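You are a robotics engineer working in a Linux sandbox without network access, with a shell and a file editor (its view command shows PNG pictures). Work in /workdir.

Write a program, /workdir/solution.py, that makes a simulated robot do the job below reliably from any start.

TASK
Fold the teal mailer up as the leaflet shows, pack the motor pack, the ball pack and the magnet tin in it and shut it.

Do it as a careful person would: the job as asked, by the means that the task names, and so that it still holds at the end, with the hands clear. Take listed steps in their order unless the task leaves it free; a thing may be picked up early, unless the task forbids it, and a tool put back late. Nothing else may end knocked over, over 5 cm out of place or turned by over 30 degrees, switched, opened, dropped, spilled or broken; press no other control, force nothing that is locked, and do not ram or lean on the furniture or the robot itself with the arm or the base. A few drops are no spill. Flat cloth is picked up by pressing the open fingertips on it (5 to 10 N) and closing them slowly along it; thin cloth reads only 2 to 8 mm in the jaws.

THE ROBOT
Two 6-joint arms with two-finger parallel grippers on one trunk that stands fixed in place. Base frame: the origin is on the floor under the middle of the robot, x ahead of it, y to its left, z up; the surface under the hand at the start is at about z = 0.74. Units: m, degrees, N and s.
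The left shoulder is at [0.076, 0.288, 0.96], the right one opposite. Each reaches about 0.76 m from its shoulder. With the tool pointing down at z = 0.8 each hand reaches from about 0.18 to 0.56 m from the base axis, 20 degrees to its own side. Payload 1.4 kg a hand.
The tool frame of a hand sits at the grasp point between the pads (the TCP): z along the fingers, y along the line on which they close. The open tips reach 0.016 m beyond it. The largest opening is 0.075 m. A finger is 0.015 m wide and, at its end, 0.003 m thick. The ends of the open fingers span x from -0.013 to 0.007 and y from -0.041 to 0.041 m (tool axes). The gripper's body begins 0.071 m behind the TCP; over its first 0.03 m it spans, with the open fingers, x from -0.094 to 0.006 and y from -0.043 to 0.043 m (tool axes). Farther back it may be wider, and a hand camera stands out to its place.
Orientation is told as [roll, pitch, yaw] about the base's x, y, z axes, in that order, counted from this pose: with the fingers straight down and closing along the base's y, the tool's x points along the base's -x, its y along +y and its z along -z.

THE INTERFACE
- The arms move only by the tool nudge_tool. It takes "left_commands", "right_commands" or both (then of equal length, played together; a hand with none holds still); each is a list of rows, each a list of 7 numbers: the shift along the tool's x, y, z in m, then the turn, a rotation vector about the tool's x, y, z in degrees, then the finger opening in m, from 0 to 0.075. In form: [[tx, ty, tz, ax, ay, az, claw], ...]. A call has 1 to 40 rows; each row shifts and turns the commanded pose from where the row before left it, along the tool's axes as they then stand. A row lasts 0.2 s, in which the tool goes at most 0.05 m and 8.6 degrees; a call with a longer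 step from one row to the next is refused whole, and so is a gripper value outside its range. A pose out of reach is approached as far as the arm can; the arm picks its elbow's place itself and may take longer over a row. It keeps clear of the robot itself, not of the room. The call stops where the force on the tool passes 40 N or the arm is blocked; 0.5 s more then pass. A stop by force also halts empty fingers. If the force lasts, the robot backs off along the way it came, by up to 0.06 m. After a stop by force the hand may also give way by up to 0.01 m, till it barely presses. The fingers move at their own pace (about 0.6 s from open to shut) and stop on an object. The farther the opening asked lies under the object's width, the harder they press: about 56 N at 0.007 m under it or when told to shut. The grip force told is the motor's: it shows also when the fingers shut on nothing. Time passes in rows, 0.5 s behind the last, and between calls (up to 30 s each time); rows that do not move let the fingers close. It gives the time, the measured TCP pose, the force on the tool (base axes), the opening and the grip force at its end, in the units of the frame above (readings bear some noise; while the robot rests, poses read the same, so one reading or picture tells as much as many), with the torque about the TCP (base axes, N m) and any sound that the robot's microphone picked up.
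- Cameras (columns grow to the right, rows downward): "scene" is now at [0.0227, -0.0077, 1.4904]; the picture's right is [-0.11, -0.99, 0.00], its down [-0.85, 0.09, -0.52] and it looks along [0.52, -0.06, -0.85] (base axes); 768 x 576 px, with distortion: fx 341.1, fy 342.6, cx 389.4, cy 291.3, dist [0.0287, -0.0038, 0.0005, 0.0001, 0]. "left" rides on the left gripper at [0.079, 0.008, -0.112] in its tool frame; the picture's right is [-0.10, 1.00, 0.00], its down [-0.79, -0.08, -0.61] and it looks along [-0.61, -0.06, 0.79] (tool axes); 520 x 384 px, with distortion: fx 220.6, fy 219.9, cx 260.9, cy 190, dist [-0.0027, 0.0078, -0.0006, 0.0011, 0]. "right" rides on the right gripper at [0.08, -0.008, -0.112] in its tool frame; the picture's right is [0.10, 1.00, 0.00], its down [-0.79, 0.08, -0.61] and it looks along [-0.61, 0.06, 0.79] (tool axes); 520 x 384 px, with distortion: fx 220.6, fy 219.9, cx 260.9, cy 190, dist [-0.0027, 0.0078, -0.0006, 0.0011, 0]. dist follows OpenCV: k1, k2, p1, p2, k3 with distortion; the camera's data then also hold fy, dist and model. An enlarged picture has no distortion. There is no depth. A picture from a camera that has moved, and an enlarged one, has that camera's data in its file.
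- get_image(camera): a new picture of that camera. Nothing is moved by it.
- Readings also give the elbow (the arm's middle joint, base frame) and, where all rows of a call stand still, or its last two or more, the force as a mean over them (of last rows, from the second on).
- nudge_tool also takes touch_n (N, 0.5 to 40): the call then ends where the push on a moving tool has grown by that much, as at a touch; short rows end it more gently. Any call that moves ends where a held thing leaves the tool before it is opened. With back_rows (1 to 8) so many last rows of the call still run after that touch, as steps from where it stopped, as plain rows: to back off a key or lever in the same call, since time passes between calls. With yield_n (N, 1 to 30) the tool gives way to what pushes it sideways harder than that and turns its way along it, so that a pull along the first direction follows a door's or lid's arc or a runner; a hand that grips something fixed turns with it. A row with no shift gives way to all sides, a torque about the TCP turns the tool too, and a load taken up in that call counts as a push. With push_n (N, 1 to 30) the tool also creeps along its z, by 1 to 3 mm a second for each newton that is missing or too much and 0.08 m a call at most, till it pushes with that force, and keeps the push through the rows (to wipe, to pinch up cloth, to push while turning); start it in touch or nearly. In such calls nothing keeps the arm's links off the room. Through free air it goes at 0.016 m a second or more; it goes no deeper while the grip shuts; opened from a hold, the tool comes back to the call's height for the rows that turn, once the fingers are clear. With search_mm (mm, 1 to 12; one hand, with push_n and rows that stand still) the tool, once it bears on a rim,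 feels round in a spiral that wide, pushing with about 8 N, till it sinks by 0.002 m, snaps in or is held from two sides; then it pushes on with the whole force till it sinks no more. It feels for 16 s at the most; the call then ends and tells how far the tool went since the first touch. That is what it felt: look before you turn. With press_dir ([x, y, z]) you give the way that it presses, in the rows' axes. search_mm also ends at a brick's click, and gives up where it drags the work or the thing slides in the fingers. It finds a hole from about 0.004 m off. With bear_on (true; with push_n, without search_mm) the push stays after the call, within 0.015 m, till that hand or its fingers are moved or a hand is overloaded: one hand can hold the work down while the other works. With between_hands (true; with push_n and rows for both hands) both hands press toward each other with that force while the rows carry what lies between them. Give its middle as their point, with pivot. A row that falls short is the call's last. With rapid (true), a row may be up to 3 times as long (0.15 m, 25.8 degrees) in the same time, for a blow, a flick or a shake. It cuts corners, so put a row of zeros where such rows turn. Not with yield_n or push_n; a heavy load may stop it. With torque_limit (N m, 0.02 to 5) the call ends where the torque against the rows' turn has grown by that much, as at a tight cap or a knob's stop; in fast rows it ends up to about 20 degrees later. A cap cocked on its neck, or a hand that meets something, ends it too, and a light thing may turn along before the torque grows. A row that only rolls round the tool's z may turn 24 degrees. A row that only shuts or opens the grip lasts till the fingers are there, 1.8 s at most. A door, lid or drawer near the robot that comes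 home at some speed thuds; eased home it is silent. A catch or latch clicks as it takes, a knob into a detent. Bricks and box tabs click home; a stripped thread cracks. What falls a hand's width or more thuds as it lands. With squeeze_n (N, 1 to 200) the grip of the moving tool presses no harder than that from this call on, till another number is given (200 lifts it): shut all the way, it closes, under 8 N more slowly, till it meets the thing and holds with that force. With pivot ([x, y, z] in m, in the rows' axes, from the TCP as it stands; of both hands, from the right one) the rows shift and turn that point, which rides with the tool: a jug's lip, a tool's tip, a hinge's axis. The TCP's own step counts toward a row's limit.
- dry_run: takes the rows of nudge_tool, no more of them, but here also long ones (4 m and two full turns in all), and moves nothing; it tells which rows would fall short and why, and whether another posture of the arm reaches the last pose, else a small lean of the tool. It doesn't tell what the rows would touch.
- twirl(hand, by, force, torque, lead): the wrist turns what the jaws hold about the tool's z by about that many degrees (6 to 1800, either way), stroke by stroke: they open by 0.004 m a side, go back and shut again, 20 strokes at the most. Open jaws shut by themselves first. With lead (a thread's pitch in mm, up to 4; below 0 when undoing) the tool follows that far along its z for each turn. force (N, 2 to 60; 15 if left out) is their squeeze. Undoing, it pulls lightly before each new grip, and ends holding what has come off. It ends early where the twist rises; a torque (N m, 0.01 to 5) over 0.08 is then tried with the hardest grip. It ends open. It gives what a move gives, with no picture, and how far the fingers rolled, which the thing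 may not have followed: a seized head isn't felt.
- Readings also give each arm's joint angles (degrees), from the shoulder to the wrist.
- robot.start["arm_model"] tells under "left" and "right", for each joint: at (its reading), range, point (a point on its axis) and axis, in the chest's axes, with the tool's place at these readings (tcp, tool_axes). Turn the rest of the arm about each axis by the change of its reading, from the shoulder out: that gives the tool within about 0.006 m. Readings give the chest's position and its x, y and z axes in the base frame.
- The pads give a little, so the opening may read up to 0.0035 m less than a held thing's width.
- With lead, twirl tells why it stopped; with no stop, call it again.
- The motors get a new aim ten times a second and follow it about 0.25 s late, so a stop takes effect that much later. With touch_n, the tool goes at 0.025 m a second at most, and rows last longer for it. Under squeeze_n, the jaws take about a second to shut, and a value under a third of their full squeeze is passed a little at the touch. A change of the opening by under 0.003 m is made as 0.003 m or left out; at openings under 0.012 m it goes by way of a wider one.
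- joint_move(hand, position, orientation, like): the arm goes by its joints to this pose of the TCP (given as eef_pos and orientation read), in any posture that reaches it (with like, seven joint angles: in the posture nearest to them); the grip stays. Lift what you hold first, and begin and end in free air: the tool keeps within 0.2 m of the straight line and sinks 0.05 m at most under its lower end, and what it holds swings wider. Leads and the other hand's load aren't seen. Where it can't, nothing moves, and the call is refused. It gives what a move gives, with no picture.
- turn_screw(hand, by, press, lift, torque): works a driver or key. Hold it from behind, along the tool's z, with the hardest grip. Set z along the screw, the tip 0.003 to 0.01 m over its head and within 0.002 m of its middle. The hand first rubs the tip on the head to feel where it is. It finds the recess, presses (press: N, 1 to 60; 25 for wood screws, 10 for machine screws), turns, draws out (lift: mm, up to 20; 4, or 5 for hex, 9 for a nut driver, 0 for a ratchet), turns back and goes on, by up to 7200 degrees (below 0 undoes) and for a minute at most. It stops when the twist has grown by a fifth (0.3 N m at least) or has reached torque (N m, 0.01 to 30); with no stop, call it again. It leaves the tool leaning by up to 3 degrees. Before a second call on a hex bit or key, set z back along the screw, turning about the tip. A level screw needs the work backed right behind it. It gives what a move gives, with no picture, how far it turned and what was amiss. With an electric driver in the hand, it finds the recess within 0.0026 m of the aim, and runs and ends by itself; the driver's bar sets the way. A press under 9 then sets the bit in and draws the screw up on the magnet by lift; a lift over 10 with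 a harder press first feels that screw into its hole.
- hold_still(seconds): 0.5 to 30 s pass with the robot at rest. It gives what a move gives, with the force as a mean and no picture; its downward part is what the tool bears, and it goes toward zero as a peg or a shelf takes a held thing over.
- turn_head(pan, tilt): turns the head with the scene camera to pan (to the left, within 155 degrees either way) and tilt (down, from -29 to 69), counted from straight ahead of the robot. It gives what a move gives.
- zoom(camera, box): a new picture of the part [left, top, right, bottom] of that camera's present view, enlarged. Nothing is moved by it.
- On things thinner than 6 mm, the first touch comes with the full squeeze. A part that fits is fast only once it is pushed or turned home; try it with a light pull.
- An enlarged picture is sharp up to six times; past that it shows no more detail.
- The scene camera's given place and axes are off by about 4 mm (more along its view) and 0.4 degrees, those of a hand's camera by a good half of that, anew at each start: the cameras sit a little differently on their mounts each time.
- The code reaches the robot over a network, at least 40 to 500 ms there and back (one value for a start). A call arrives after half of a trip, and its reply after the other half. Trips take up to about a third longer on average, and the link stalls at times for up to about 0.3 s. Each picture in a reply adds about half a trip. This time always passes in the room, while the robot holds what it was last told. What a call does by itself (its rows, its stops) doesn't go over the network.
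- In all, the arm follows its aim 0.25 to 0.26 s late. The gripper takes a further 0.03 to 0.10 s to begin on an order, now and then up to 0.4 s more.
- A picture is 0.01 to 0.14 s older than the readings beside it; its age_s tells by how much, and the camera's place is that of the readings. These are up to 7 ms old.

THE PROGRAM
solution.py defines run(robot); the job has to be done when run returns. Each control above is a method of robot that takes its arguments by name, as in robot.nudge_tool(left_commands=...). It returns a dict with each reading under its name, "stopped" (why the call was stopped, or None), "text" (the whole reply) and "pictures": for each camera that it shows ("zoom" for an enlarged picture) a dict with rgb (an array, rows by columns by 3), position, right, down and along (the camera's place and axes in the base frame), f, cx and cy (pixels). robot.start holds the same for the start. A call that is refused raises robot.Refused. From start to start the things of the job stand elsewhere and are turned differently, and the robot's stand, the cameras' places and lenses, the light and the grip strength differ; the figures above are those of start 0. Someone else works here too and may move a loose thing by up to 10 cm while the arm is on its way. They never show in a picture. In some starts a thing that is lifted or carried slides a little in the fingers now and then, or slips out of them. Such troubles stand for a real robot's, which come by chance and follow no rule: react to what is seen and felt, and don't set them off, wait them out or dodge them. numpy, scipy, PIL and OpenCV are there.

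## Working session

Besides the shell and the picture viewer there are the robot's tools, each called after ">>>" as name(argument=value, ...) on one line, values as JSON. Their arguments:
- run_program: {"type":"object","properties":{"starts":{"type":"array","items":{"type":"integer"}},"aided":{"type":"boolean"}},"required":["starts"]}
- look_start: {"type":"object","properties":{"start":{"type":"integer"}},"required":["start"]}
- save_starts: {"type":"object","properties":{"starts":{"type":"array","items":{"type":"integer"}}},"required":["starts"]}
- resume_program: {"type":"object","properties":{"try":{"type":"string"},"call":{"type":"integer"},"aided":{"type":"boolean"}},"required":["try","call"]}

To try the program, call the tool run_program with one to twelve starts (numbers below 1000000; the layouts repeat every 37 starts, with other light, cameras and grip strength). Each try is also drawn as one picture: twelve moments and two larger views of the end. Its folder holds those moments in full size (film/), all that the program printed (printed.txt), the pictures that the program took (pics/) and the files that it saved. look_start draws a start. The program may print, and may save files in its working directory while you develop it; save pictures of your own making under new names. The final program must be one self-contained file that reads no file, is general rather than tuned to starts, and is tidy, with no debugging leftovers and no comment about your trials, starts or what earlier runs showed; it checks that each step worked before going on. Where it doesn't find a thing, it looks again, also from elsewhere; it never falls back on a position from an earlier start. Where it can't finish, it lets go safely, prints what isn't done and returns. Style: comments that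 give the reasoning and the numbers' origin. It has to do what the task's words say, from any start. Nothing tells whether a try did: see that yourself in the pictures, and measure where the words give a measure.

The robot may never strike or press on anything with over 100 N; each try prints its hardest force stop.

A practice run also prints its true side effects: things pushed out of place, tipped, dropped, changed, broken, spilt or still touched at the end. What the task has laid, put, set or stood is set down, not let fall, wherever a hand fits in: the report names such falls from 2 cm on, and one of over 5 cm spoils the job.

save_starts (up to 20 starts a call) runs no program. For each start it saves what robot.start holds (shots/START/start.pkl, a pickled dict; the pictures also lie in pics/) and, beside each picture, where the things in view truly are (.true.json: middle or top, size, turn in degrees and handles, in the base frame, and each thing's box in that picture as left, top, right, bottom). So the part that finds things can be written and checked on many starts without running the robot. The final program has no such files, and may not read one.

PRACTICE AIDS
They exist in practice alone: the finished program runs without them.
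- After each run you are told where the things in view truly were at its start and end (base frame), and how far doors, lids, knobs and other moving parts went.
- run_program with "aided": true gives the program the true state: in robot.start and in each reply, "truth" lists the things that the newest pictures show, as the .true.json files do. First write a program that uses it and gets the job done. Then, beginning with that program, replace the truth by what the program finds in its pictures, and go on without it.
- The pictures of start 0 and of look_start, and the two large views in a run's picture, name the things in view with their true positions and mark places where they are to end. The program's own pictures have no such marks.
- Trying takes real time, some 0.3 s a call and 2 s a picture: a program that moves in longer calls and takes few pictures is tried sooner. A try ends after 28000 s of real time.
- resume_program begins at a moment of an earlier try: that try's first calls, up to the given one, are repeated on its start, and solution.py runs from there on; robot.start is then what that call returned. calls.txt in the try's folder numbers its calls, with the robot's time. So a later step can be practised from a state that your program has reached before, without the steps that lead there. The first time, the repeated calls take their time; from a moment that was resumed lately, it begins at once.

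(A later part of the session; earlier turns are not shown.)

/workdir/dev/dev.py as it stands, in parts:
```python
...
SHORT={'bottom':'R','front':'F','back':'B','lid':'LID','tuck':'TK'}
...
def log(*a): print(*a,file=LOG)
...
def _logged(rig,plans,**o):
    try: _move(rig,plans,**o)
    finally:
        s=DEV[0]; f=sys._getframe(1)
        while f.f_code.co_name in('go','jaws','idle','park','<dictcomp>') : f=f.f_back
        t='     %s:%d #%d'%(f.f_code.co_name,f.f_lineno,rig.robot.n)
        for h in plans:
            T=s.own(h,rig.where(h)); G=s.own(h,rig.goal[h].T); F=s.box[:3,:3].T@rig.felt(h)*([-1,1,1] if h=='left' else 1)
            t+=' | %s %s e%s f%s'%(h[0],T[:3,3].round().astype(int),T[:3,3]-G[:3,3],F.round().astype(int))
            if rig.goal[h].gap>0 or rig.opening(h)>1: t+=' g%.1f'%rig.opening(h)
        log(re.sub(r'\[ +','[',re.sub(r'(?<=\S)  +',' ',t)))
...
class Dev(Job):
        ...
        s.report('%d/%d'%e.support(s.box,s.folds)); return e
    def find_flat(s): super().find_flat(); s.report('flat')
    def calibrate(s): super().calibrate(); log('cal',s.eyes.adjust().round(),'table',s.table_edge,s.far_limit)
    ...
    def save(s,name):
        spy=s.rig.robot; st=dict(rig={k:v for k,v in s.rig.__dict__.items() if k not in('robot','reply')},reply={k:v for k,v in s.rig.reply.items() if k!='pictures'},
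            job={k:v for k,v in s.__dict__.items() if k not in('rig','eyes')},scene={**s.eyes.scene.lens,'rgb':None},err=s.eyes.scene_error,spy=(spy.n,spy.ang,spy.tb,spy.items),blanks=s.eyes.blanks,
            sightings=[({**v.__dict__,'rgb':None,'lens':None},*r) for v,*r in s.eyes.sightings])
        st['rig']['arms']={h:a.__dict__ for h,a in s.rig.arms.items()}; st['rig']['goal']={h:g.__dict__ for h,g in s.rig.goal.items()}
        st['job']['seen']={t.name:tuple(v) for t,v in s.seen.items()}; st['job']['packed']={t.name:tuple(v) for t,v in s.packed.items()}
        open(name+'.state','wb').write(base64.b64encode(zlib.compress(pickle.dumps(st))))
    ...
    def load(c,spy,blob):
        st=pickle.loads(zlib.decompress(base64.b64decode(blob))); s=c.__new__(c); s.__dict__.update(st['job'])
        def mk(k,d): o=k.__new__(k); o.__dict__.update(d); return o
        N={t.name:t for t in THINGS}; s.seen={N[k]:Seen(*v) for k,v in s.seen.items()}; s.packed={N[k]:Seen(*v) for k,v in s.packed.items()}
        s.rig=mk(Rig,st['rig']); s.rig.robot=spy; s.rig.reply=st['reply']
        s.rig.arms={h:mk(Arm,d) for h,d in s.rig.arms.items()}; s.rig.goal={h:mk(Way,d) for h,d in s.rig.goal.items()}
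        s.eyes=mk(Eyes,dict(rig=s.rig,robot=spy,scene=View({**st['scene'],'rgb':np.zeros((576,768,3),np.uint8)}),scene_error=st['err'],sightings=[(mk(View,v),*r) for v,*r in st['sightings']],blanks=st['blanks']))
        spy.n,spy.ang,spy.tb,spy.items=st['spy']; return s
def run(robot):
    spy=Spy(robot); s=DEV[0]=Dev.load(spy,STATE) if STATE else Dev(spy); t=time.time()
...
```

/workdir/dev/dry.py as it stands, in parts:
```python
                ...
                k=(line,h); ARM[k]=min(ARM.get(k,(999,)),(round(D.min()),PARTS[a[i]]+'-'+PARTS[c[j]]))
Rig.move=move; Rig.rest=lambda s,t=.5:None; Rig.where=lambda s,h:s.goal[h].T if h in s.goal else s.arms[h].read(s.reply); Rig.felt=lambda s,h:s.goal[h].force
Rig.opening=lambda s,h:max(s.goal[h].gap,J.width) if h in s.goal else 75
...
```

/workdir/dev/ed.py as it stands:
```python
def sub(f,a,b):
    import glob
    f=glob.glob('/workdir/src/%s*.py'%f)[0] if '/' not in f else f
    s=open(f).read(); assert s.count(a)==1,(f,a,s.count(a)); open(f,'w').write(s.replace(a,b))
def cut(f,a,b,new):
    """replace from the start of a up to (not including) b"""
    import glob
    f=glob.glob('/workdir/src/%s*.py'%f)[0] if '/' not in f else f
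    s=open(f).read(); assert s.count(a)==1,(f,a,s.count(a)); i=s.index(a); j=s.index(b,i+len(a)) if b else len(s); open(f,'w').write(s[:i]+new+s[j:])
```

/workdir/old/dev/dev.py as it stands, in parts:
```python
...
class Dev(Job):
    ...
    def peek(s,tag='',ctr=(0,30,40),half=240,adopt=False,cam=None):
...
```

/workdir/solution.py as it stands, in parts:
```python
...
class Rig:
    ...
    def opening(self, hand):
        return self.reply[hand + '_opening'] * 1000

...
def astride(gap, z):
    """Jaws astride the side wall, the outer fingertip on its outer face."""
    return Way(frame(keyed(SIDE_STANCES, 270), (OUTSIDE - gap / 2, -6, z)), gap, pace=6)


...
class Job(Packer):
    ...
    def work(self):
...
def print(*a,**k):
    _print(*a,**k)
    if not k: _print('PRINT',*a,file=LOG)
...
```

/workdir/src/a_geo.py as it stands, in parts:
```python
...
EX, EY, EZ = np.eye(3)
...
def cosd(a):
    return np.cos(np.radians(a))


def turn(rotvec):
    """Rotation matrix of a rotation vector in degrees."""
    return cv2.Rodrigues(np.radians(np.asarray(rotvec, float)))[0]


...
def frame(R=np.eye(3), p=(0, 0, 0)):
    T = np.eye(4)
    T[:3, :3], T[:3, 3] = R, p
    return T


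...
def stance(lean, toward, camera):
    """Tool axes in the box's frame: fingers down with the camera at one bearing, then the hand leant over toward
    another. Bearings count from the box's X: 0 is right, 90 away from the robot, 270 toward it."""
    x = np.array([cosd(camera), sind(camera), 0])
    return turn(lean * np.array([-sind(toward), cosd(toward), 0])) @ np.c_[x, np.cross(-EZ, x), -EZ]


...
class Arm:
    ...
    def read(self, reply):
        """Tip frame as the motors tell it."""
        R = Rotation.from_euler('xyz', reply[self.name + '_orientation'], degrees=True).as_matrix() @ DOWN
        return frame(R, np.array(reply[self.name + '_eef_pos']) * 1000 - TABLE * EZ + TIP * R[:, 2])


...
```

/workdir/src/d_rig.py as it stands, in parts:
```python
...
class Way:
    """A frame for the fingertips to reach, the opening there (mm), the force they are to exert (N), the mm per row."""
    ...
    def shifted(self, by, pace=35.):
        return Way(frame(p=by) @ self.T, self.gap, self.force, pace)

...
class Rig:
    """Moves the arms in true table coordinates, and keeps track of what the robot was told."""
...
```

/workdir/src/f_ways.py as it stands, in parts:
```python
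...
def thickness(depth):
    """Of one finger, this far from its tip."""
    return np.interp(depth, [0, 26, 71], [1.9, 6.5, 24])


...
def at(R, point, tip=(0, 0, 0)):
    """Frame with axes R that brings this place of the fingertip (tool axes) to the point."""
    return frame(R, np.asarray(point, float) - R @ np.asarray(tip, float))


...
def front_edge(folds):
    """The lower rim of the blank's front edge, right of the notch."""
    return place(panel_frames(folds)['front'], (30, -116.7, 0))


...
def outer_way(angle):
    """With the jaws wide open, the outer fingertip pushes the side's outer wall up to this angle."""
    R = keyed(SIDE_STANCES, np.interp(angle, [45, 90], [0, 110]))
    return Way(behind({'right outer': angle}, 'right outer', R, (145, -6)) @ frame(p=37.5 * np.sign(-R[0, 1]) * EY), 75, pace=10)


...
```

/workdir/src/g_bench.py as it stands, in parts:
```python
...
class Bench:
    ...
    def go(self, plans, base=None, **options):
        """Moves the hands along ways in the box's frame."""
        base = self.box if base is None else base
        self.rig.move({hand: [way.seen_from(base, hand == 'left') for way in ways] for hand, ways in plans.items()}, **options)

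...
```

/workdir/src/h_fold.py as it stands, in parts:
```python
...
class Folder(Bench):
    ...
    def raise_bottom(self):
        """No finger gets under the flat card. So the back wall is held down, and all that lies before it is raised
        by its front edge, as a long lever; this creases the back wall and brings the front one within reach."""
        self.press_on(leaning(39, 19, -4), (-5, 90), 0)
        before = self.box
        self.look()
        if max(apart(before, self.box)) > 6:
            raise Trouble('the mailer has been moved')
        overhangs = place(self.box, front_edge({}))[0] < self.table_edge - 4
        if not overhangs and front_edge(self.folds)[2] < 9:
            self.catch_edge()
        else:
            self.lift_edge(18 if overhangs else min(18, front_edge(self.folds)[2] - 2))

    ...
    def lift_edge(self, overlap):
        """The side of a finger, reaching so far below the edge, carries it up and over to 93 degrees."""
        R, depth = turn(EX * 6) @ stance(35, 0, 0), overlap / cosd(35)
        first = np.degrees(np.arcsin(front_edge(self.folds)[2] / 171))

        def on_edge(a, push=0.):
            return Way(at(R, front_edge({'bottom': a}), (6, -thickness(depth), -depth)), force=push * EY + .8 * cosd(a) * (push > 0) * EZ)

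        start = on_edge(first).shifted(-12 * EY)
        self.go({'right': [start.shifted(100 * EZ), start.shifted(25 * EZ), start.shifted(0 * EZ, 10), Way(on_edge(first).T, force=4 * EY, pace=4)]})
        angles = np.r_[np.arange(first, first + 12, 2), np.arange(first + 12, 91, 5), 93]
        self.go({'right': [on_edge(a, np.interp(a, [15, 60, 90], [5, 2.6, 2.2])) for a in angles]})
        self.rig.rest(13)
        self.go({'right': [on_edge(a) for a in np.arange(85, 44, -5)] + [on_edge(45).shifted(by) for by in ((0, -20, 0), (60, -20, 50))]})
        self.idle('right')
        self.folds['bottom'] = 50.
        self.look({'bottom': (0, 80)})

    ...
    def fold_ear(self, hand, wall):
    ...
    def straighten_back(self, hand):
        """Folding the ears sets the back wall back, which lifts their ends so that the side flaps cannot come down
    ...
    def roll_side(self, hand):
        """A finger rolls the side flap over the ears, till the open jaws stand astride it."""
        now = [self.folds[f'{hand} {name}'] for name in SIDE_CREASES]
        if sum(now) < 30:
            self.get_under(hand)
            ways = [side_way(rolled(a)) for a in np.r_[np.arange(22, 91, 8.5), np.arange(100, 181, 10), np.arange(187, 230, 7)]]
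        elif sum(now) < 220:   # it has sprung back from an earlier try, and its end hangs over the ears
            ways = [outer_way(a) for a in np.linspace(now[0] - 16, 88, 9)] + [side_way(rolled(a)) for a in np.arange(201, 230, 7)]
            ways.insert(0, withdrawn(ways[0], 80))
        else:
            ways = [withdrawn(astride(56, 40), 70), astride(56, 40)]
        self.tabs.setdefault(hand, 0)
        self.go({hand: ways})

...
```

```bash
cd /workdir; cat > /tmp/e2.py <<'E'
exec(open('/workdir/dev/ed.py').read())
sub('f_',"R, (145, -6)) @ frame(p=37.5","R, (150, -10)) @ frame(p=37.5")
sub('h_',"np.linspace(now[0] - 16, 88, 9)","np.linspace(now[0] - 12, 88, 9)")
cut('h_','        R, depth = turn(EX * 6) @ stance(35, 0, 0), overlap','        angles = np.r_[np.arange(first, first + 12, 2)','''        first = np.degrees(np.arcsin(front_edge(self.folds)[2] / 171))

        def on_edge(a, push=0.):
            low = np.clip(1 - a / 25, 0, 1)   # down there the forearm has to keep off the trunk
            R, depth = turn(EX * (6 - 5 * low)) @ stance(35 + 8 * low, 0, 0), (overlap + (16 - overlap) * (1 - low)) / cosd(35 + 8 * low)
            return Way(at(R, front_edge({'bottom': a}), (6, -thickness(depth), -depth)), force=push * EY + .8 * cosd(a) * (push > 0) * EZ)

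        start = on_edge(first).shifted(-9 * EY)
        self.go({'right': [start.shifted(100 * EZ), start.shifted(25 * EZ), start.shifted(0 * EZ, 10), Way(on_edge(first).T, force=5 * EY, pace=4)]})
''')
E
grep -n "overlap" src/h_fold.py; grep -h "lift_edge\|catch_edge" runs/064_start2/log.txt runs/063_start15/log.txt runs/064_start8/log.txt runs/064_start3/log.txt | head -30; grep -h "true-est" runs/064_start3/log.txt | head -8 | tail -3
```

```text
81:    def lift_edge(self, overlap):
83:        R, depth = turn(EX * 6) @ stance(35, 0, 0), overlap / cosd(35)
     catch_edge:1196 #72 | r [25 -123 4] e[0.1 -0.2 1.2] f[-3 0 -7]
     catch_edge:1199 #73 | r [22 -115 7] e[-2.7 3.7 2.5] f[-3 8 -7]
     catch_edge:1203 #74 | r [23 -115 6] e[-2.6 3.4 3.9] f[-7 8 -16]
     catch_edge:1203 #75 | r [22 -115 5] e[-3.2 3.2 4.2] f[-7 9 -17]
     catch_edge:1210 #76 | r [23 -95 83] e[-1.8 4. 2.1] f[-1 8 -5]
     catch_edge:1213 #78 | r [115 -126 109] e[0.4 1.5 0.9] f[-1 0 -4]
     lift_edge:1225 #81 | r [12 -117 8] e[-2.7 3.2 2.8] f[-3 4 -8]
     lift_edge:1227 #82 | r [13 62 163] e[-1.1 4.7 2.9] f[-1 2 -2]
     lift_edge:1229 #84 | r [75 -90 160] e[0.2 1.3 0.7] f[-1 0 -1]
     lift_edge:1230 #85 | r [270 -10 191] e[-0.1 -0.2 0.8] f[-1 0 -2]
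     catch_edge:1184 #69 | r [24 -123 4] e[-1. -0.6 1.1] f[-2 0 -5]
     catch_edge:1187 #70 | r [23 -113 7] e[-2.6 5.2 2.6] f[-3 7 -6]
     catch_edge:1191 #71 | r [23 -114 5] e[-2.3 5. 3.7] f[-6 8 -14]
     catch_edge:1191 #72 | r [23 -114 5] e[-2.3 4.8 4.5] f[-8 8 -18]
     catch_edge:1198 #73 | r [23 -94 83] e[-2. 5.6 2.4] f[-1 8 -5]
     catch_edge:1201 #75 | r [116 -124 108] e[1.3 3.1 0.7] f[-1 0 -2]
     lift_edge:1213 #77 | r [12 -115 7] e[-2.2 4.6 1.8] f[-1 4 -1]
     lift_edge:1215 #78 | r [13 62 162] e[-0.5 4.1 3.4] f[-1 1 -4]
     lift_edge:1217 #80 | r [74 -90 157] e[0.2 1.5 -0.7] f[1 0 3]
     lift_edge:1218 #81 | r [270 -10 188] e[0.2 -0.2 -2. ] f[1 0 4]
     lift_edge:1225 #72 | r [12 -119 -13] e[-0.6 2. 2.6] f[-4 5 -13]
     lift_edge:1227 #73 | r [13 62 159] e[0.7 4.8 2.2] f[-1 1 -2]
     lift_edge:1229 #75 | r [73 -91 157] e[0.6 1.5 0.8] f[-1 0 -2]
     lift_edge:1230 #76 | r [270 -10 191] e[0.3 -0.2 0.9] f[-1 0 -2]
     lift_edge:1225 #91 | r [11 -133 0] e[0. 0. 0.] f[0 0 0]
     lift_edge:1225 #114 | r [12 -133 1] e[0. 0. 0.] f[0 0 0]
     lift_edge:1225 #137 | r [12 -134 2] e[0. 0. 0.] f[0 0 0]
     lift_edge:1225 #160 | r [13 -133 1] e[0. 0. 0.] f[0 0 0]
     lift_edge:1225 #183 | r [11 -132 1] e[0. 0. 0.] f[0 0 0]
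     lift_edge:1225 #206 | r [12 -133 5] e[0. 0. 0.] f[0 0 0]
  ~331/402 #89 box [354.7 0.1 -0.9] true-est [7.3 3.9 -0.1] tilt 0
  ~flat #103 box [354.8 0.3 -0.9] true-est [7.2 3.7 -0.1] tilt 0
  ~373/444 #105 box [354.8 0.3 -0.9] true-est [7.2 3.7 -0.1] tilt 0
```

```bash
cd /workdir; sed -i 's/(overlap + (16 - overlap) \* (1 - low)) \/ cosd/overlap \/ cosd/' /tmp/e2.py; cat >> /tmp/e2.py <<'E'
sub('h_',"self.lift_edge(18 if overhangs else min(18, front_edge(self.folds)[2] - 2))","self.lift_edge(13 if overhangs else min(13, front_edge(self.folds)[2] - 2))")
s=open('/workdir/dev/dev.py').read()
s=s.replace("spy.n,spy.ang,spy.tb,spy.items=st['spy']; return s","spy.n,spy.ang,spy.tb,spy.items=st['spy']\n        s.rig.__dict__.setdefault('adrift',set()); s.rig.__dict__.setdefault('clicks',0); s.__dict__.setdefault('tabs',{}); return s")
s=s.replace("'idle','park',","'idle','park','aside',")
open('/workdir/dev/dev.py','w').write(s)
s=open('/workdir/dev/dry.py').read()
s=s.replace("'idle','park',","'idle','park','aside',").replace("Rig.move=move;","Rig.move=move; Rig.jump=lambda s,h,T:None;").replace("    def find_flat(s)","    def roll_side(s,h): super().roll_side(h); s.rig.clicks+=2\n    def fold_ear(s,*a): super().fold_ear(*a); s.folds['back']=81\n    def straighten_back(s,h): super().straighten_back(h); s.folds['back']=89\n    def find_flat(s)")
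open('/workdir/dev/dry.py','w').write(s)
E
python3 /tmp/e2.py; time python3 dev/dry.py 0 3 15 16; ./mk runs/064_start8/s158.state 'find the things'
```

```text
0 x_c 368 mo[522 320]
3 x_c 359 mo[410 380] ba[530 260]
15 x_c 333 ma[ 374 -380] mo[374 290]
16 x_c 353 mo[404 380] ma[ 524 -290]
10 [0, 3, 15, 16] fold_front:111 right J3 13 q[ 51  -2 162 -35  87 -53] body -15 fore
12 [3, 15, 16] fold_front:115 right J3 15 q[ 50  -3 160 -26  82 -48] body -9 fore
1 [15] catch_edge:78 right J3 29 q[ 55   7 146  -3  71 -30] body 2 fore
4 [15] lift_edge:91 right J3 22 q[ 56  18 153 -28  70 -29] body -4 fore
10 [15] lift_edge:93 right J3 27 q[ 55  11 148 -13  73 -31] body 2 fore
low parts beyond the flaps 307.9116144872009 -16.25640162850891 51.229413805843535
arms {('lift_edge:93', 'right'): (38, 'fing-body')}
real	0m21.379s
user	0m21.528s
sys	0m0.052s
```

>>> resume_program(try="064_start8", call=158, aided=true)

```text
start 8: the program ran to its end; ended at 587 s after 66 calls; force stops 0; side effects: mailer front is still touched; picture: runs/065_start8/film.png
truly, at the start (base frame, m): teal mailer middle [0.471, -0.128, 0.741], turned -61.0 degrees; motor pack middle [0.368, 0.263, 0.749], turned 98.0 degrees; teal mailer inside top [0.474, -0.126, 0.743], turned -61.0 degrees; ball pack middle [0.5, 0.264, 0.748], turned 3.0 degrees; magnet tin middle [0.457, -0.38, 0.748], turned 27.0 degrees; teal mailer front wall middle [0.397, -0.17, 0.741], turned to 0.0 degrees (shut 90.0, open 0.0); teal mailer right front ear middle [0.456, -0.273, 0.741], turned to -0.0 degrees (shut 90.0, open 0.0); teal mailer left front ear middle [0.339, -0.066, 0.741], turned to -0.0 degrees (shut 90.0, open 0.0); teal mailer right outer wall middle [0.535, -0.241, 0.741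], turned to -0.0 degrees (shut 90.0, open 0.0); teal mailer left outer wall middle [0.407, -0.015, 0.741], turned to -0.0 degrees (shut 90.0, open 0.0); teal mailer right wall top middle [0.552, -0.272, 0.741], turned to 0.0 degrees (shut 90.0, open 0.0); teal mailer left inner wall middle [0.373, 0.046, 0.741], turned to 0.0 degrees (shut 90.0, open 0.0); teal mailer back wall middle [0.545, -0.086, 0.741], turned to -0.0 degrees (shut 90.0, open 0.0); teal mailer left wall top middle [0.39, 0.016, 0.741], turned to 0.0 degrees (shut 90.0, open 0.0); teal mailer right inner wall middle [0.568, -0.301, 0.741], turned to 0.0 degrees (shut 90.0, open 0.0); teal mailer right back ear middle [0.602, -0.19, 0.741], turned to 0.0 degrees (shut 90.0, open 0.0)
truly, at the end (base frame, m): teal mailer middle [0.377, 0.001, 0.742], turned -90.0 degrees; motor pack middle [0.381, 0.378, 0.749], turned -14.0 degrees; teal mailer inside top [0.381, 0.001, 0.743], turned -90.0 degrees; ball pack middle [0.5, 0.264, 0.748], turned 3.0 degrees; teal mailer front wall middle [0.322, 0.001, 0.773], turned to 88.2 degrees (shut 90.0, open 0.0); teal mailer right front ear middle [0.346, -0.095, 0.772], turned to 87.4 degrees (shut 90.0, open 0.0); teal mailer right back ear middle [0.408, -0.095, 0.772], turned to 86.2 degrees (shut 90.0, open 0.0); teal mailer right outer wall middle [0.377, -0.129, 0.742], turned to 0.7 degrees (shut 90.0, open 0.0); teal mailer back wall middle [0.432, 0.001, 0.773], turned to 89.2 degrees (shut 90.0, open 0.0); teal mailer right wall top middle [0.377, -0.164, 0.742], turned to 0.4 degrees (shut 90.0, open 0.0); teal mailer lid middle [0.432, 0.001, 0.857], turned to 0.4 degrees (shut 90.0, open 0.0); teal mailer left front ear middle [0.346, 0.096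, 0.772], turned to 89.1 degrees (shut 90.0, open 0.0); teal mailer right lid wing middle [0.433, -0.109, 0.857], turned to 0.1 degrees (shut 90.0, open 0.0); teal mailer right inner wall middle [0.378, -0.198, 0.743], turned to 0.1 degrees (shut 90.0, open 0.0); teal mailer left back ear middle [0.407, 0.096, 0.772], turned to 88.6 degrees (shut 90.0, open 0.0); teal mailer left inner wall middle [0.377, 0.109, 0.808], turned to 72.6 degrees (shut 90.0, open 0.0)
truly, parts that move: teal mailer front wall turns from 90 (shut) to 0 (open) degrees: 0 at the start, -0.7 to 151.9 on the way, 88.2 at the end; teal mailer right front ear turns from 90 (shut) to 0 (open) degrees: -0 at the start, -42.4 to 147.4 on the way, 87.4 at the end; teal mailer left front ear turns from 90 (shut) to 0 (open) degrees: -0 at the start, -42.4 to 149.7 on the way, 89.1 at the end; teal mailer right outer wall turns from 90 (shut) to 0 (open) degrees: -0 at the start, -0.1 to 2.5 on the way, 0.7 at the end; teal mailer left outer wall turns from 90 (shut) to 0 (open) degrees: -0 at the start, -0.2 to 90.4 on the way, 51.9 at the end; teal mailer right wall top turns from 90 (shut) to 0 (open) degrees: 0 at the start, 0 to 0.7 on the way, 0.4 at the end; teal mailer left inner wall turns from 90 (shut) to 0 (open) degrees: 0 at the start, 0 to 121.4 on the way, 72.6 at the end; teal mailer back wall turns from 90 (shut) to 0 (open) degrees: -0 at the start, -0 to 154.8 on the way, 89.2 at the end
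Traceback (most recent call last):
  File "solution.py", line 1779, in run
    s.work(); print('DONE')
    ~~~~~~^^
  File "solution.py", line 1685, in work
    raise Trouble(f'could not {name}')
<run_path>.Trouble: could not fold the left side
```

```bash
cd /workdir; W=170 dev/lg 065
```

```text
STEP straighten the back wall #158 t=423
   !! 159 the right forearm leant on something, up to 6 N
straighten_back:1363 #159 | l [15 20 199] e[-0.3 17.4 4. ] f[-2 -5 -2]
   !! 160 the right forearm leant on something, up to 5 N
straighten_back:1365 #161 | l [194 77 237] e[-1.5 0.5 0.6] f[0 0 1]
straighten_back:1366 #162 | l [269 -10 190] e[-0.6 -0.4 -0.3] f[0 0 1]
  ~273/326 #163 box [385.6 0.3 1.2] true-est [-11.6 1.7 -0.2] tilt 0 F 87 B 92 LID 3 LFE 90 LBE 90 LO 50 LT 43 LI 61 RFE 89 RBE 88
STEP fold the left side #163 t=448
roll_side:1381 #164 | l [82 -8 37] e[0.8 -1.7 0.3] f[0 2 -6] g38.8
fold_side:1388 #165 | l [85 -5 20] e[-1.4 1.1 2. ] f[-1 2 -5] g26.2
fold_side:1390 #166 | l [94 -6 19] e[-1.2 -0.4 1.2] f[0 2 -5] g8.5
fold_side:1392 #167 | l [94 -6 19] e[-1. -0.4 1.1] f[0 2 -5] g8.8
fold_side:1393 #168 | l [94 -7 12] e[-0.5 -0.8 1.9] f[0 4 -22] g9.2
fold_side:1394 #169 | l [91 -4 19] e[-3.5 1.7 3.3] f[0 3 -8] g26.2
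fold_side:1390 #170 | l [94 -7 19] e[-1. -0.8 1.3] f[0 2 -5] g8.2
fold_side:1392 #171 | l [94 -7 19] e[-0.5 -0.6 1.3] f[0 2 -5] g8.8
fold_side:1393 #172 | l [95 -6 8] e[0.3 -0.4 1.2] f[0 3 -19] g9.2
fold_side:1394 #173 | l [90 -4 19] e[-4.3 2.2 2.5] f[1 1 -4] g26.2
fold_side:1398 #174 | l [92 -49 86] e[-2.3 1. 3.4] f[0 3 -8] g26.2
fold_side:1399 #175 | l [270 -10 191] e[-0.2 0.5 0.8] f[0 0 -1]
  ~251/349 #176 box [388.3 -1. 0.1] true-est [-11.3 2. -0.1] tilt 0 F 87 B 88 LID 3 LO 51 LT 80 LI 99 RFE 89 RBE 88
  ~251/327 #177 box [388.2 -1.1 0.1] true-est [-11.2 2.1 -0.1] tilt 0 F 87 B 89 LO 51 LT 42 LI 62 RFE 89 RBE 88
STEP fold the left side #177 t=475
roll_side:1381 #178 | l [83 -9 38] e[2. -2.7 1. ] f[0 3 -10] g36.0
fold_side:1388 #179 | l [88 -5 20] e[1.4 0.7 2.1] f[-1 2 -6] g26.5
fold_side:1390 #180 | l [96 -5 19] e[1.2 0.7 1.4] f[-1 1 -4] g8.2
fold_side:1392 #181 | l [96 -5 19] e[0.8 0.5 1.4] f[-1 1 -4] g8.8
fold_side:1393 #182 | l [97 -5 11] e[2. 0.8 1.2] f[-1 1 -17] g8.8
fold_side:1394 #183 | l [91 -5 17] e[-3.8 1.2 1. ] f[0 0 0] g26.2
fold_side:1390 #184 | l [95 -5 18] e[0.2 0.5 -0. ] f[-1 -1 1] g8.2
fold_side:1392 #185 | l [95 -6 18] e[-0.1 -0.3 -0. ] f[-1 0 -1] g8.8
fold_side:1393 #186 | l [97 -6 9] e[1.7 0.4 2.2] f[-1 3 -21] g9.2
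fold_side:1394 #187 | l [91 -5 18] e[-4. 0.5 1.8] f[0 1 -4] g26.2
fold_side:1398 #188 | l [95 -48 83] e[0.4 1.5 -0.5] f[1 -1 3] g26.2
fold_side:1399 #189 | l [270 -12 191] e[0.2 -1.8 1.2] f[-1 -1 -3]
  ~255/354 #190 box [387.6 -0.4 0.5] true-est [-11.6 2.4 -0.5] tilt 0 F 87 B 86 LO 50 LT 80 LI 99(72!) RFE 89 RBE 88
  ~256/332 #191 box [387.5 -0.3 0.5] true-est [-11.5 2.3 -0.5] tilt 0 F 87 B 86 LO 51 LT 42 LI 62(72!) RFE 89 RBE 88
STEP fold the left side #191 t=504
roll_side:1381 #192 | l [83 -8 37] e[1.9 -2.1 0.5] f[-1 3 -7] g36.0
fold_side:1388 #193 | l [88 -5 20] e[1.2 0.9 2.4] f[-1 3 -7] g26.5
fold_side:1390 #194 | l [95 -5 20] e[0.7 0.6 1.8] f[-1 2 -5] g8.2
fold_side:1392 #195 | l [95 -6 20] e[0.3 0.4 1.8] f[-1 1 -5] g8.8
fold_side:1393 #196 | l [97 -5 12] e[1.9 0.9 2. ] f[-1 3 -19] g8.8
fold_side:1394 #197 | l [91 -4 19] e[-3.4 2.4 2.8] f[0 2 -5] g26.2
fold_side:1390 #198 | l [95 -5 19] e[0. 1.4 0.5] f[-1 0 0] g8.2
fold_side:1392 #199 | l [95 -6 19] e[-0.1 0.4 0.7] f[-1 0 -2] g8.8
fold_side:1393 #200 | l [96 -5 9] e[1.5 0.7 2.2] f[-1 3 -20] g8.8
fold_side:1394 #201 | l [92 -5 18] e[-3.3 1.1 2.5] f[1 1 -5] g26.2
fold_side:1398 #202 | l [92 -48 82] e[-2.6 1.6 -1.2] f[0 -2 7] g25.8
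fold_side:1399 #203 | l [268 -11 191] e[-2.1 -0.7 0.8] f[-1 -1 -2]
  ~263/357 #204 box [386.9 0.3 0.8] true-est [-11.9 1.7 0.2] tilt 0 F 87 B 84 LO 51 LT 80 LI 99(73!) RFE 89 RBE 88
  ~262/338 #205 box [386.9 0.3 0.9] true-est [-11.9 1.7 0.1] tilt 0 F 87 B 84 LO 51 LT 42 LI 62(73!) RFE 89 RBE 88
STEP straighten the back wall #205 t=534
   !! 206 the right forearm leant on something, up to 5 N
straighten_back:1363 #206 | l [13 19 201] e[-2.2 14.9 5.7] f[-2 -4 -4]
   !! 207 the right forearm leant on something, up to 5 N
straighten_back:1365 #208 | l [193 59 247] e[-1.8 -0.4 4.3] f[-3 0 -5]
straighten_back:1366 #209 | l [269 -11 190] e[-0.7 -1. 0.4] f[0 -1 -1]
  ~246/315 #210 box [385.8 1. 1.4] true-est [-11.8 2. -0.4] tilt 0 F 87 B 92 LID 3 LO 51 LT 42 LI 62 RFE 89 RBE 88
STEP fold the left side #210 t=559
roll_side:1381 #211 | l [81 -9 38] e[0.1 -2.9 1. ] f[0 3 -9] g36.0
fold_side:1388 #212 | l [85 -5 20] e[-2. 1.1 1.8] f[0 1 -3] g26.2
fold_side:1390 #213 | l [93 -7 19] e[-1.9 -0.6 1.1] f[0 1 -4] g8.5
fold_side:1392 #214 | l [93 -7 19] e[-1.9 -1.1 1.1] f[0 2 -5] g8.8
fold_side:1393 #215 | l [93 -7 11] e[-1.3 -0.5 1.1] f[0 4 -19] g9.2
fold_side:1394 #216 | l [91 -4 17] e[-3.4 2.2 0.8] f[0 -1 2] g26.2
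fold_side:1390 #217 | l [93 -6 18] e[-1.4 -0. -0.2] f[0 -1 1] g8.2
fold_side:1392 #218 | l [93 -6 18] e[-1.6 -0.5 -0.3] f[0 0 0] g8.8
fold_side:1393 #219 | l [94 -6 9] e[-0.8 -0.2 2. ] f[-1 4 -21] g9.2
fold_side:1394 #220 | l [89 -3 18] e[-5.3 2.9 1.8] f[0 0 0] g26.2
fold_side:1398 #221 | l [94 -50 84] e[-0.7 -0. 1.3] f[0 1 -4] g26.2
fold_side:1399 #222 | l [269 -8 192] e[-1.4 2.2 1.9] f[-1 -1 -3]
  ~252/352 #223 box [388.6 -0.8 0.2] true-est [-11.6 1.8 -0.2] tilt 0 F 87 B 88 LO 51 LT 80 LI 99 RFE 89 RBE 88
  ~252/330 #224 box [388.5 -1. 0.2] true-est [-11.5 2. -0.2] tilt 0 F 87 B 88 LO 51 LT 42 LI 62 RFE 89 RBE 88
STEP fold the left side #224 t=586
Trouble: could not fold the left side
PRINT Traceback (most recent call last):
Trouble: could not fold the left side
END #224 real 182 s
```

```bash
cd /workdir; cat > dev/peek.py <<'E'
def run(robot):
    seen={}
    for r in (robot.zoom(camera='scene',box=[270,200,470,350]),robot.get_image(camera='left'),robot.get_image(camera='right')):
        for t in r.get('truth',[]):
            if 'now' in t: seen[t['name'][12:]]=t['now']
            elif t['name']=='teal mailer': print(t['centre'],t['yaw'],t['tilt'])
    print(seen)
E
cp dev/peek.py solution.py; tail -12 runs/065_start8/calls.txt | cut -c1-150; grep -n "^ *16[0-9]" runs/065_start8/calls.txt | cut -c1-120 | head
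```

```text
213 570.3 s nudge_tool
214 572.0 s nudge_tool
215 574.0 s nudge_tool
216 575.4 s nudge_tool
217 576.7 s nudge_tool
218 578.4 s nudge_tool
219 580.3 s nudge_tool
220 581.7 s nudge_tool
221 583.0 s nudge_tool
222 585.6 s nudge_tool
223 585.8 s zoom
224 587.3 s zoom
160:160 442.0 s hold_still
161:161 445.7 s nudge_tool
162:162 448.1 s nudge_tool
163:163 448.3 s zoom
164:164 456.4 s nudge_tool
165:165 458.7 s nudge_tool
166:166 460.4 s nudge_tool
167:167 462.1 s nudge_tool
168:168 463.6 s nudge_tool
169:169 465.0 s nudge_tool
```

>>> resume_program(try="065_start8", call=168, aided=true)

```text
start 8: the program ran to its end; ended at 464 s after 3 calls; force stops 0; side effects: mailer front is still touched; mailer left side is still touched; mailer left inner is still touched; picture: runs/066_start8/film.png
truly, at the start (base frame, m): teal mailer middle [0.471, -0.128, 0.741], turned -61.0 degrees; motor pack middle [0.368, 0.263, 0.749], turned 98.0 degrees; teal mailer inside top [0.474, -0.126, 0.743], turned -61.0 degrees; ball pack middle [0.5, 0.264, 0.748], turned 3.0 degrees; magnet tin middle [0.457, -0.38, 0.748], turned 27.0 degrees; teal mailer front wall middle [0.397, -0.17, 0.741], turned to 0.0 degrees (shut 90.0, open 0.0); teal mailer right front ear middle [0.456, -0.273, 0.741], turned to -0.0 degrees (shut 90.0, open 0.0); teal mailer left front ear middle [0.339, -0.066, 0.741], turned to -0.0 degrees (shut 90.0, open 0.0); teal mailer right outer wall middle [0.535, -0.241, 0.741], turned to -0.0 degrees (shut 90.0, open 0.0); teal mailer left outer wall middle [0.407, -0.015, 0.741], turned to -0.0 degrees (shut 90.0, open 0.0); teal mailer right wall top middle [0.552, -0.272, 0.741], turned to 0.0 degrees (shut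 90.0, open 0.0); teal mailer left inner wall middle [0.373, 0.046, 0.741], turned to 0.0 degrees (shut 90.0, open 0.0); teal mailer back wall middle [0.545, -0.086, 0.741], turned to -0.0 degrees (shut 90.0, open 0.0); teal mailer left wall top middle [0.39, 0.016, 0.741], turned to 0.0 degrees (shut 90.0, open 0.0); teal mailer right inner wall middle [0.568, -0.301, 0.741], turned to 0.0 degrees (shut 90.0, open 0.0); teal mailer right back ear middle [0.602, -0.19, 0.741], turned to 0.0 degrees (shut 90.0, open 0.0)
truly, at the end (base frame, m): teal mailer middle [0.378, -0.001, 0.741], turned -91.0 degrees; teal mailer inside top [0.382, -0.001, 0.743], turned -91.0 degrees; ball pack middle [0.5, 0.264, 0.748], turned 3.0 degrees; teal mailer left front ear middle [0.349, 0.095, 0.772], turned to 89.9 degrees (shut 90.0, open 0.0); teal mailer left outer wall middle [0.38, 0.097, 0.773], turned to 90.3 degrees (shut 90.0, open 0.0); teal mailer left inner wall middle [0.38, 0.091, 0.777], turned to 118.0 degrees (shut 90.0, open 0.0); teal mailer left wall top middle [0.38, 0.094, 0.806], turned to 61.7 degrees (shut 90.0, open 0.0); teal mailer front wall middle [0.323, 0.0, 0.773], turned to 88.4 degrees (shut 90.0, open 0.0); teal mailer right front ear middle [0.345, -0.096, 0.772], turned to 87.5 degrees (shut 90.0, open 0.0); teal mailer right back ear middle [0.406, -0.098, 0.771], turned to 86.4 degrees (shut 90.0, open 0.0); teal mailer right outer wall middle [0.376, -0.131, 0.742], turned to 0.8 degrees (shut 90.0, open 0.0); teal mailer left lid wing middle [0.432, 0.108, 0.857], turned to -1.3 degrees (shut 90.0, open 0.0); teal mailer back wall middle [0.432, -0.002, 0.773], turned to 91.0 degrees (shut 90.0, open 0.0); teal mailer right wall top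 middle [0.375, -0.166, 0.742], turned to 0.5 degrees (shut 90.0, open 0.0); teal mailer lid middle [0.429, -0.002, 0.857], turned to 0.7 degrees (shut 90.0, open 0.0); teal mailer right lid wing middle [0.427, -0.112, 0.857], turned to 0.1 degrees (shut 90.0, open 0.0)
truly, parts that move: teal mailer front wall turns from 90 (shut) to 0 (open) degrees: 0 at the start, 0 to 92.1 on the way, 88.4 at the end; teal mailer right front ear turns from 90 (shut) to 0 (open) degrees: -0 at the start, -0 to 87.5 on the way, 87.5 at the end; teal mailer left front ear turns from 90 (shut) to 0 (open) degrees: -0 at the start, -0 to 90 on the way, 89.9 at the end; teal mailer right outer wall turns from 90 (shut) to 0 (open) degrees: -0 at the start, -0 to 1.1 on the way, 0.8 at the end; teal mailer left outer wall turns from 90 (shut) to 0 (open) degrees: -0 at the start, -0 to 90.4 on the way, 90.3 at the end; teal mailer right wall top turns from 90 (shut) to 0 (open) degrees: 0 at the start, 0 to 0.5 on the way, 0.5 at the end; teal mailer left inner wall turns from 90 (shut) to 0 (open) degrees: 0 at the start, 0 to 119.2 on the way, 118 at the end; teal mailer back wall turns from 90 (shut) to 0 (open) degrees: -0 at the start, -0 to 92.2 on the way, 91 at the end
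[0.378, -0.001, 0.741] -91.0 0
[0.378, -0.001, 0.741] -91.0 0
[0.378, -0.001, 0.741] -91.0 0
{'left front ear': 89.9, 'left outer wall': 90.4, 'left inner wall': 118.0, 'left wall top': 61.6, 'front wall': 88.4, 'left back ear': 89.9, 'right front ear': 87.5, 'right back ear': 86.4, 'right outer wall': 0.8, 'left lid wing': -1.3, 'back wall': 91.0, 'right wall top': 0.5, 'lid': 0.7}
```

```bash
cd /workdir; for r in 063_start0 063_start15 064_start1 064_start13 064_start2 064_start4 064_start8; do echo == $r; W=120 dev/lg $r | grep -A14 "STEP fold the .* side" | grep "fold_side:13[3-5][0-9] .* g[89]\.\|click\|fold_side.* g1[0-9]\." | awk '{$1="";print}' ; done; ls runs/066_start8/pics
```

```text
== 063_start0
 #147 | l [93 -2 21] e[-2. 3.6 3.4] f[0 2 -5] g8.5
 #148 | l [93 -2 21] e[-2. 3.5 3.3] f[-1 2 -5] g8.8
 149 heard: click, click
 #149 | l [93 -3 12] e[-1.5 2.8 1.7] f[0 2 -16] g9.5
== 063_start15
 #156 | l [93 -2 21] e[-1.4 3.8 2.8] f[-1 1 -3] g8.4
 #157 | l [94 -2 21] e[-1.3 3.9 2.7] f[0 1 -3] g9.0
 158 heard: click, click
 #158 | l [94 -4 12] e[-0.8 2.3 2.2] f[-1 4 -18] g9.2
== 064_start1
 #157 | l [93 -4 21] e[-1.7 2.3 3.1] f[0 2 -7] g8.4
 #158 | l [93 -4 21] e[-1.7 2.2 3.1] f[0 2 -7] g9.1
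 #159 | l [94 -5 12] e[-1.1 1.1 2. ] f[-1 3 -19] g9.1
 #197 | l [95 -4 19] e[0.7 1.8 1.5] f[0 0 -2] g8.7
 #198 | l [96 -4 19] e[0.8 1.7 1.3] f[0 0 -1] g8.7
 #199 | l [97 -7 13] e[2.3 -0.8 2.6] f[-2 6 -23] g8.7
== 064_start13
 #147 | l [93 -3 20] e[-1.3 2.8 2. ] f[0 -1 -2] g8.4
 #148 | l [94 -3 20] e[-1.1 2.8 1.9] f[0 -1 -2] g9.0
 149 heard: click, click
 #149 | l [94 -4 11] e[-0.5 1.8 0.9] f[0 0 -14] g9.3
== 064_start2
 #160 | l [93 -2 21] e[-2. 4. 2.7] f[-1 1 -2] g8.4
 #161 | l [93 -2 21] e[-2.1 4. 2.8] f[0 1 -3] g9.0
 162 heard: click, click
 #162 | l [93 -4 12] e[-1.7 1.9 1.5] f[0 3 -16] g9.2
== 064_start4
 #150 | l [92 -3 21] e[-3.1 3.3 3.3] f[0 1 -5] g8.4
 #151 | l [92 -3 21] e[-3. 3.3 3.2] f[0 1 -5] g9.1
 #152 | l [93 -3 11] e[-2.2 2.6 1.3] f[0 0 -14] g9.1
== 064_start8
 #151 | l [93 -3 20] e[-1.9 2.7 2.2] f[-1 0 -3] g8.2
 #152 | l [93 -4 20] e[-2.3 2.4 2.1] f[-1 0 -3] g8.8
 #153 | l [94 -3 15] e[-0.6 2.5 4.9] f[0 5 -26] g9.2
 #195 | l [97 -5 18] e[1.8 0.7 0.3] f[-1 -1 0] g8.2
 #196 | l [96 -6 18] e[1.6 -0.1 0.2] f[-1 0 -1] g8.8
 #197 | l [98 -5 10] e[3.1 0.7 0.2] f[-1 1 -14] g9.2
208_zoom.json
208_zoom.png
209_left.json
209_left.png
210_right.json
210_right.png
```

```bash
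cd /workdir; python3 -c "
from PIL import Image
a=Image.open('runs/066_start8/pics/208_zoom.png').convert('RGB'); b=Image.open('runs/066_start8/pics/209_left.png').convert('RGB');c=Image.open('runs/066_start8/pics/210_right.png').convert('RGB')
im=Image.new('RGB',(a.width+520,768)); im.paste(a,(0,0)); im.paste(b,(a.width,0)); im.paste(c,(a.width,384)); im.save('/tmp/v.png')"; for r in 063_start0 063_start15 064_start13 064_start2; do echo == $r; W=120 dev/lg $r | grep -A26 "STEP fold the right side" | grep "fold_side:13[3-5][0-9] .* g[89]\.\|click\|fold_side.* g1[0-9]\." | awk '{$1="";print}' ; done; grep -i "inner\|top" runs/066_start8/pics/208_zoom.json | head
```

```text
== 063_start0
 #168 | r [92 -3 20] e[-2.8 3.1 2.2] f[0 0 -2] g8.5
 #169 | r [92 -3 20] e[-2.9 3.2 2.3] f[0 0 -2] g8.8
 170 heard: click, click
 #170 | r [92 -4 12] e[-2.8 2. 1.9] f[0 2 -17] g9.2
== 063_start15
 #177 | r [90 1 20] e[-4.6 6.6 2.3] f[2 -2 3] g8.6
 #178 | r [90 0 20] e[-4.7 6.4 2.3] f[1 -2 3] g9.0
 179 heard: click, click
 #179 | r [91 0 13] e[-3.6 6.3 2.8] f[1 0 -13] g9.2
== 064_start13
 #168 | r [94 -2 21] e[-0.7 4.2 2.6] f[0 0 -2] g8.5
 #169 | r [94 -2 21] e[-0.8 4.2 2.5] f[0 0 -2] g9.1
 170 heard: click, click
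 #170 | r [94 -3 11] e[-0.7 2.6 1.3] f[0 1 -15] g9.2
== 064_start2
 #182 | r [93 -1 21] e[-1.4 4.6 3.1] f[-1 -1 -3] g8.4
 #183 | r [93 -1 21] e[-1.3 4.7 3. ] f[0 -1 -2] g9.2
 184 heard: click, click
 #184 | r [94 -1 12] e[-1. 4.9 1.9] f[-1 -1 -12] g9.2
```

View /tmp/v.png

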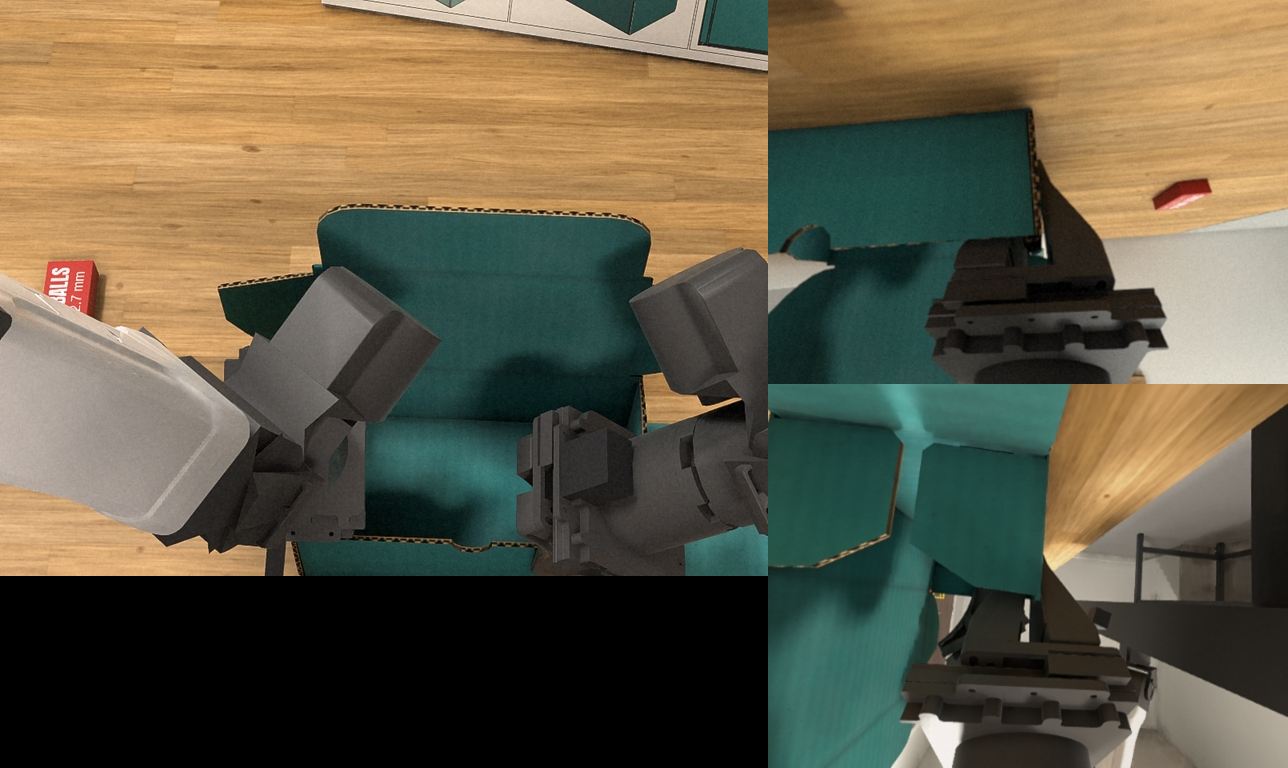

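```bash
cd /workdir; python3 - <<'E'
s=open('/workdir/dev/dev.py').read()
s=s.replace("        s.work(); print('DONE')","        (exp if 'exp' in globals() else Job.work)(s); print('DONE')")
s=s.replace("def run(robot):","""def peek(s,tag,cam='left',names=('left outer','left top','left inner','back','front')):
    spy=s.rig.robot; spy.get_image(camera=cam); f=set(spy.fresh)
    if not set(names)<=f: spy.zoom(camera='scene',box=[270,200,470,350]); f|=spy.fresh
    log('  PEEK',tag,' '.join('%s %s'%(SHORT[n],spy.ang[n] if n in f else '?') for n in names),'g%.1f'%s.rig.opening(cam),'F%.0f'%s.rig.reply[cam+'_grasp_force'],'clicks',s.rig.clicks)
def run(robot):""")
open('/workdir/dev/dev.py','w').write(s)
E
cat > mk <<'E'
#!/bin/bash
# mk [state file or -] [regex of the step to stop before] [file with exp(s)]
cd /workdir; { cat src/[a-y]_*.py dev/dev.py $3; if [ -n "$1" ] && [ "$1" != - ]; then echo "STATE='$(cat $1)'"; else echo "STATE=None"; fi; echo "STOP='$2'"; } > solution.py; python3 -c "import ast;ast.parse(open('/workdir/solution.py').read())"
E
cat > /tmp/x.py <<'E'
def exp(s):
    h='left'; s.roll_side(h)
    s.go({h: [astride(*key) for key in ((37, 30), (33, 22), (30, 18), (26, 18))]}); peek(s,'26')
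    for g in (16,12.5):
        s.go({h: [Way(astride(g, 18).T, g, pace=2)]*3}); peek(s,g)
    for g in (11,10,9.3,8.5,0):
        s.go({h: [Way(astride(10, 18).T, g, pace=2)]*6}); peek(s,g)
    for q in (10,5,2):
        s.go({h: [Way(astride(10, 18).T, 0, pace=2)]*6},squeeze_n=q); peek(s,'sq%d'%q)
        s.go({h: [Way(astride(10, 12).T, 0, -5*EZ, pace=2)]},squeeze_n=q); peek(s,'down')
        s.go({h: [Way(astride(10, 18).T, 0, pace=2)]},squeeze_n=q); peek(s,'up')
E
./mk runs/065_start8/s163.state '' /tmp/x.py
```

```text
(no output)
```

>>> resume_program(try="065_start8", call=163, aided=true)

```text
start 8: the program ran to its end; ended at 493 s after 35 calls; force stops 0; side effects: mailer front is still touched; mailer left side is still touched; mailer left inner is still touched; picture: runs/067_start8/film.png
truly, at the start (base frame, m): teal mailer middle [0.471, -0.128, 0.741], turned -61.0 degrees; motor pack middle [0.368, 0.263, 0.749], turned 98.0 degrees; teal mailer inside top [0.474, -0.126, 0.743], turned -61.0 degrees; ball pack middle [0.5, 0.264, 0.748], turned 3.0 degrees; magnet tin middle [0.457, -0.38, 0.748], turned 27.0 degrees; teal mailer front wall middle [0.397, -0.17, 0.741], turned to 0.0 degrees (shut 90.0, open 0.0); teal mailer right front ear middle [0.456, -0.273, 0.741], turned to -0.0 degrees (shut 90.0, open 0.0); teal mailer left front ear middle [0.339, -0.066, 0.741], turned to -0.0 degrees (shut 90.0, open 0.0); teal mailer right outer wall middle [0.535, -0.241, 0.741], turned to -0.0 degrees (shut 90.0, open 0.0); teal mailer left outer wall middle [0.407, -0.015, 0.741], turned to -0.0 degrees (shut 90.0, open 0.0); teal mailer right wall top middle [0.552, -0.272, 0.741], turned to 0.0 degrees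 (shut 90.0, open 0.0); teal mailer left inner wall middle [0.373, 0.046, 0.741], turned to 0.0 degrees (shut 90.0, open 0.0); teal mailer back wall middle [0.545, -0.086, 0.741], turned to -0.0 degrees (shut 90.0, open 0.0); teal mailer left wall top middle [0.39, 0.016, 0.741], turned to 0.0 degrees (shut 90.0, open 0.0); teal mailer right inner wall middle [0.568, -0.301, 0.741], turned to 0.0 degrees (shut 90.0, open 0.0); teal mailer right back ear middle [0.602, -0.19, 0.741], turned to 0.0 degrees (shut 90.0, open 0.0)
truly, at the end (base frame, m): teal mailer middle [0.378, -0.001, 0.741], turned -91.0 degrees; motor pack middle [0.381, 0.378, 0.749], turned -14.0 degrees; teal mailer inside top [0.382, -0.001, 0.743], turned -91.0 degrees; ball pack middle [0.5, 0.264, 0.748], turned 3.0 degrees; teal mailer left front ear middle [0.349, 0.095, 0.772], turned to 89.9 degrees (shut 90.0, open 0.0); teal mailer left outer wall middle [0.38, 0.097, 0.773], turned to 90.4 degrees (shut 90.0, open 0.0); teal mailer left inner wall middle [0.38, 0.091, 0.777], turned to 118.3 degrees (shut 90.0, open 0.0); teal mailer left wall top middle [0.38, 0.094, 0.806], turned to 61.3 degrees (shut 90.0, open 0.0); teal mailer front wall middle [0.323, 0.0, 0.773], turned to 88.3 degrees (shut 90.0, open 0.0); teal mailer right front ear middle [0.346, -0.096, 0.772], turned to 87.5 degrees (shut 90.0, open 0.0); teal mailer right back ear middle [0.407, -0.098, 0.771], turned to 86.4 degrees (shut 90.0, open 0.0); teal mailer right outer wall middle [0.376, -0.131, 0.742], turned to 0.7 degrees (shut 90.0, open 0.0); teal mailer left lid wing middle [0.433, 0.109, 0.857], turned to -1.3 degrees (shut 90.0, open 0.0); teal mailer back wall middle [0.432, -0.001, 0.773], turned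 to 90.8 degrees (shut 90.0, open 0.0); teal mailer right wall top middle [0.376, -0.165, 0.742], turned to 0.5 degrees (shut 90.0, open 0.0); teal mailer lid middle [0.43, -0.001, 0.857], turned to 0.6 degrees (shut 90.0, open 0.0)
truly, parts that move: teal mailer front wall turns from 90 (shut) to 0 (open) degrees: 0 at the start, 0 to 92.1 on the way, 88.3 at the end; teal mailer right front ear turns from 90 (shut) to 0 (open) degrees: -0 at the start, -0 to 87.5 on the way, 87.5 at the end; teal mailer left front ear turns from 90 (shut) to 0 (open) degrees: -0 at the start, -0 to 90 on the way, 89.9 at the end; teal mailer right outer wall turns from 90 (shut) to 0 (open) degrees: -0 at the start, -0 to 1.1 on the way, 0.7 at the end; teal mailer left outer wall turns from 90 (shut) to 0 (open) degrees: -0 at the start, -0 to 90.4 on the way, 90.4 at the end; teal mailer right wall top turns from 90 (shut) to 0 (open) degrees: 0 at the start, 0 to 0.5 on the way, 0.5 at the end; teal mailer left inner wall turns from 90 (shut) to 0 (open) degrees: 0 at the start, 0 to 119.4 on the way, 118.3 at the end; teal mailer back wall turns from 90 (shut) to 0 (open) degrees: -0 at the start, -0 to 92.2 on the way, 90.8 at the end
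DONE
```

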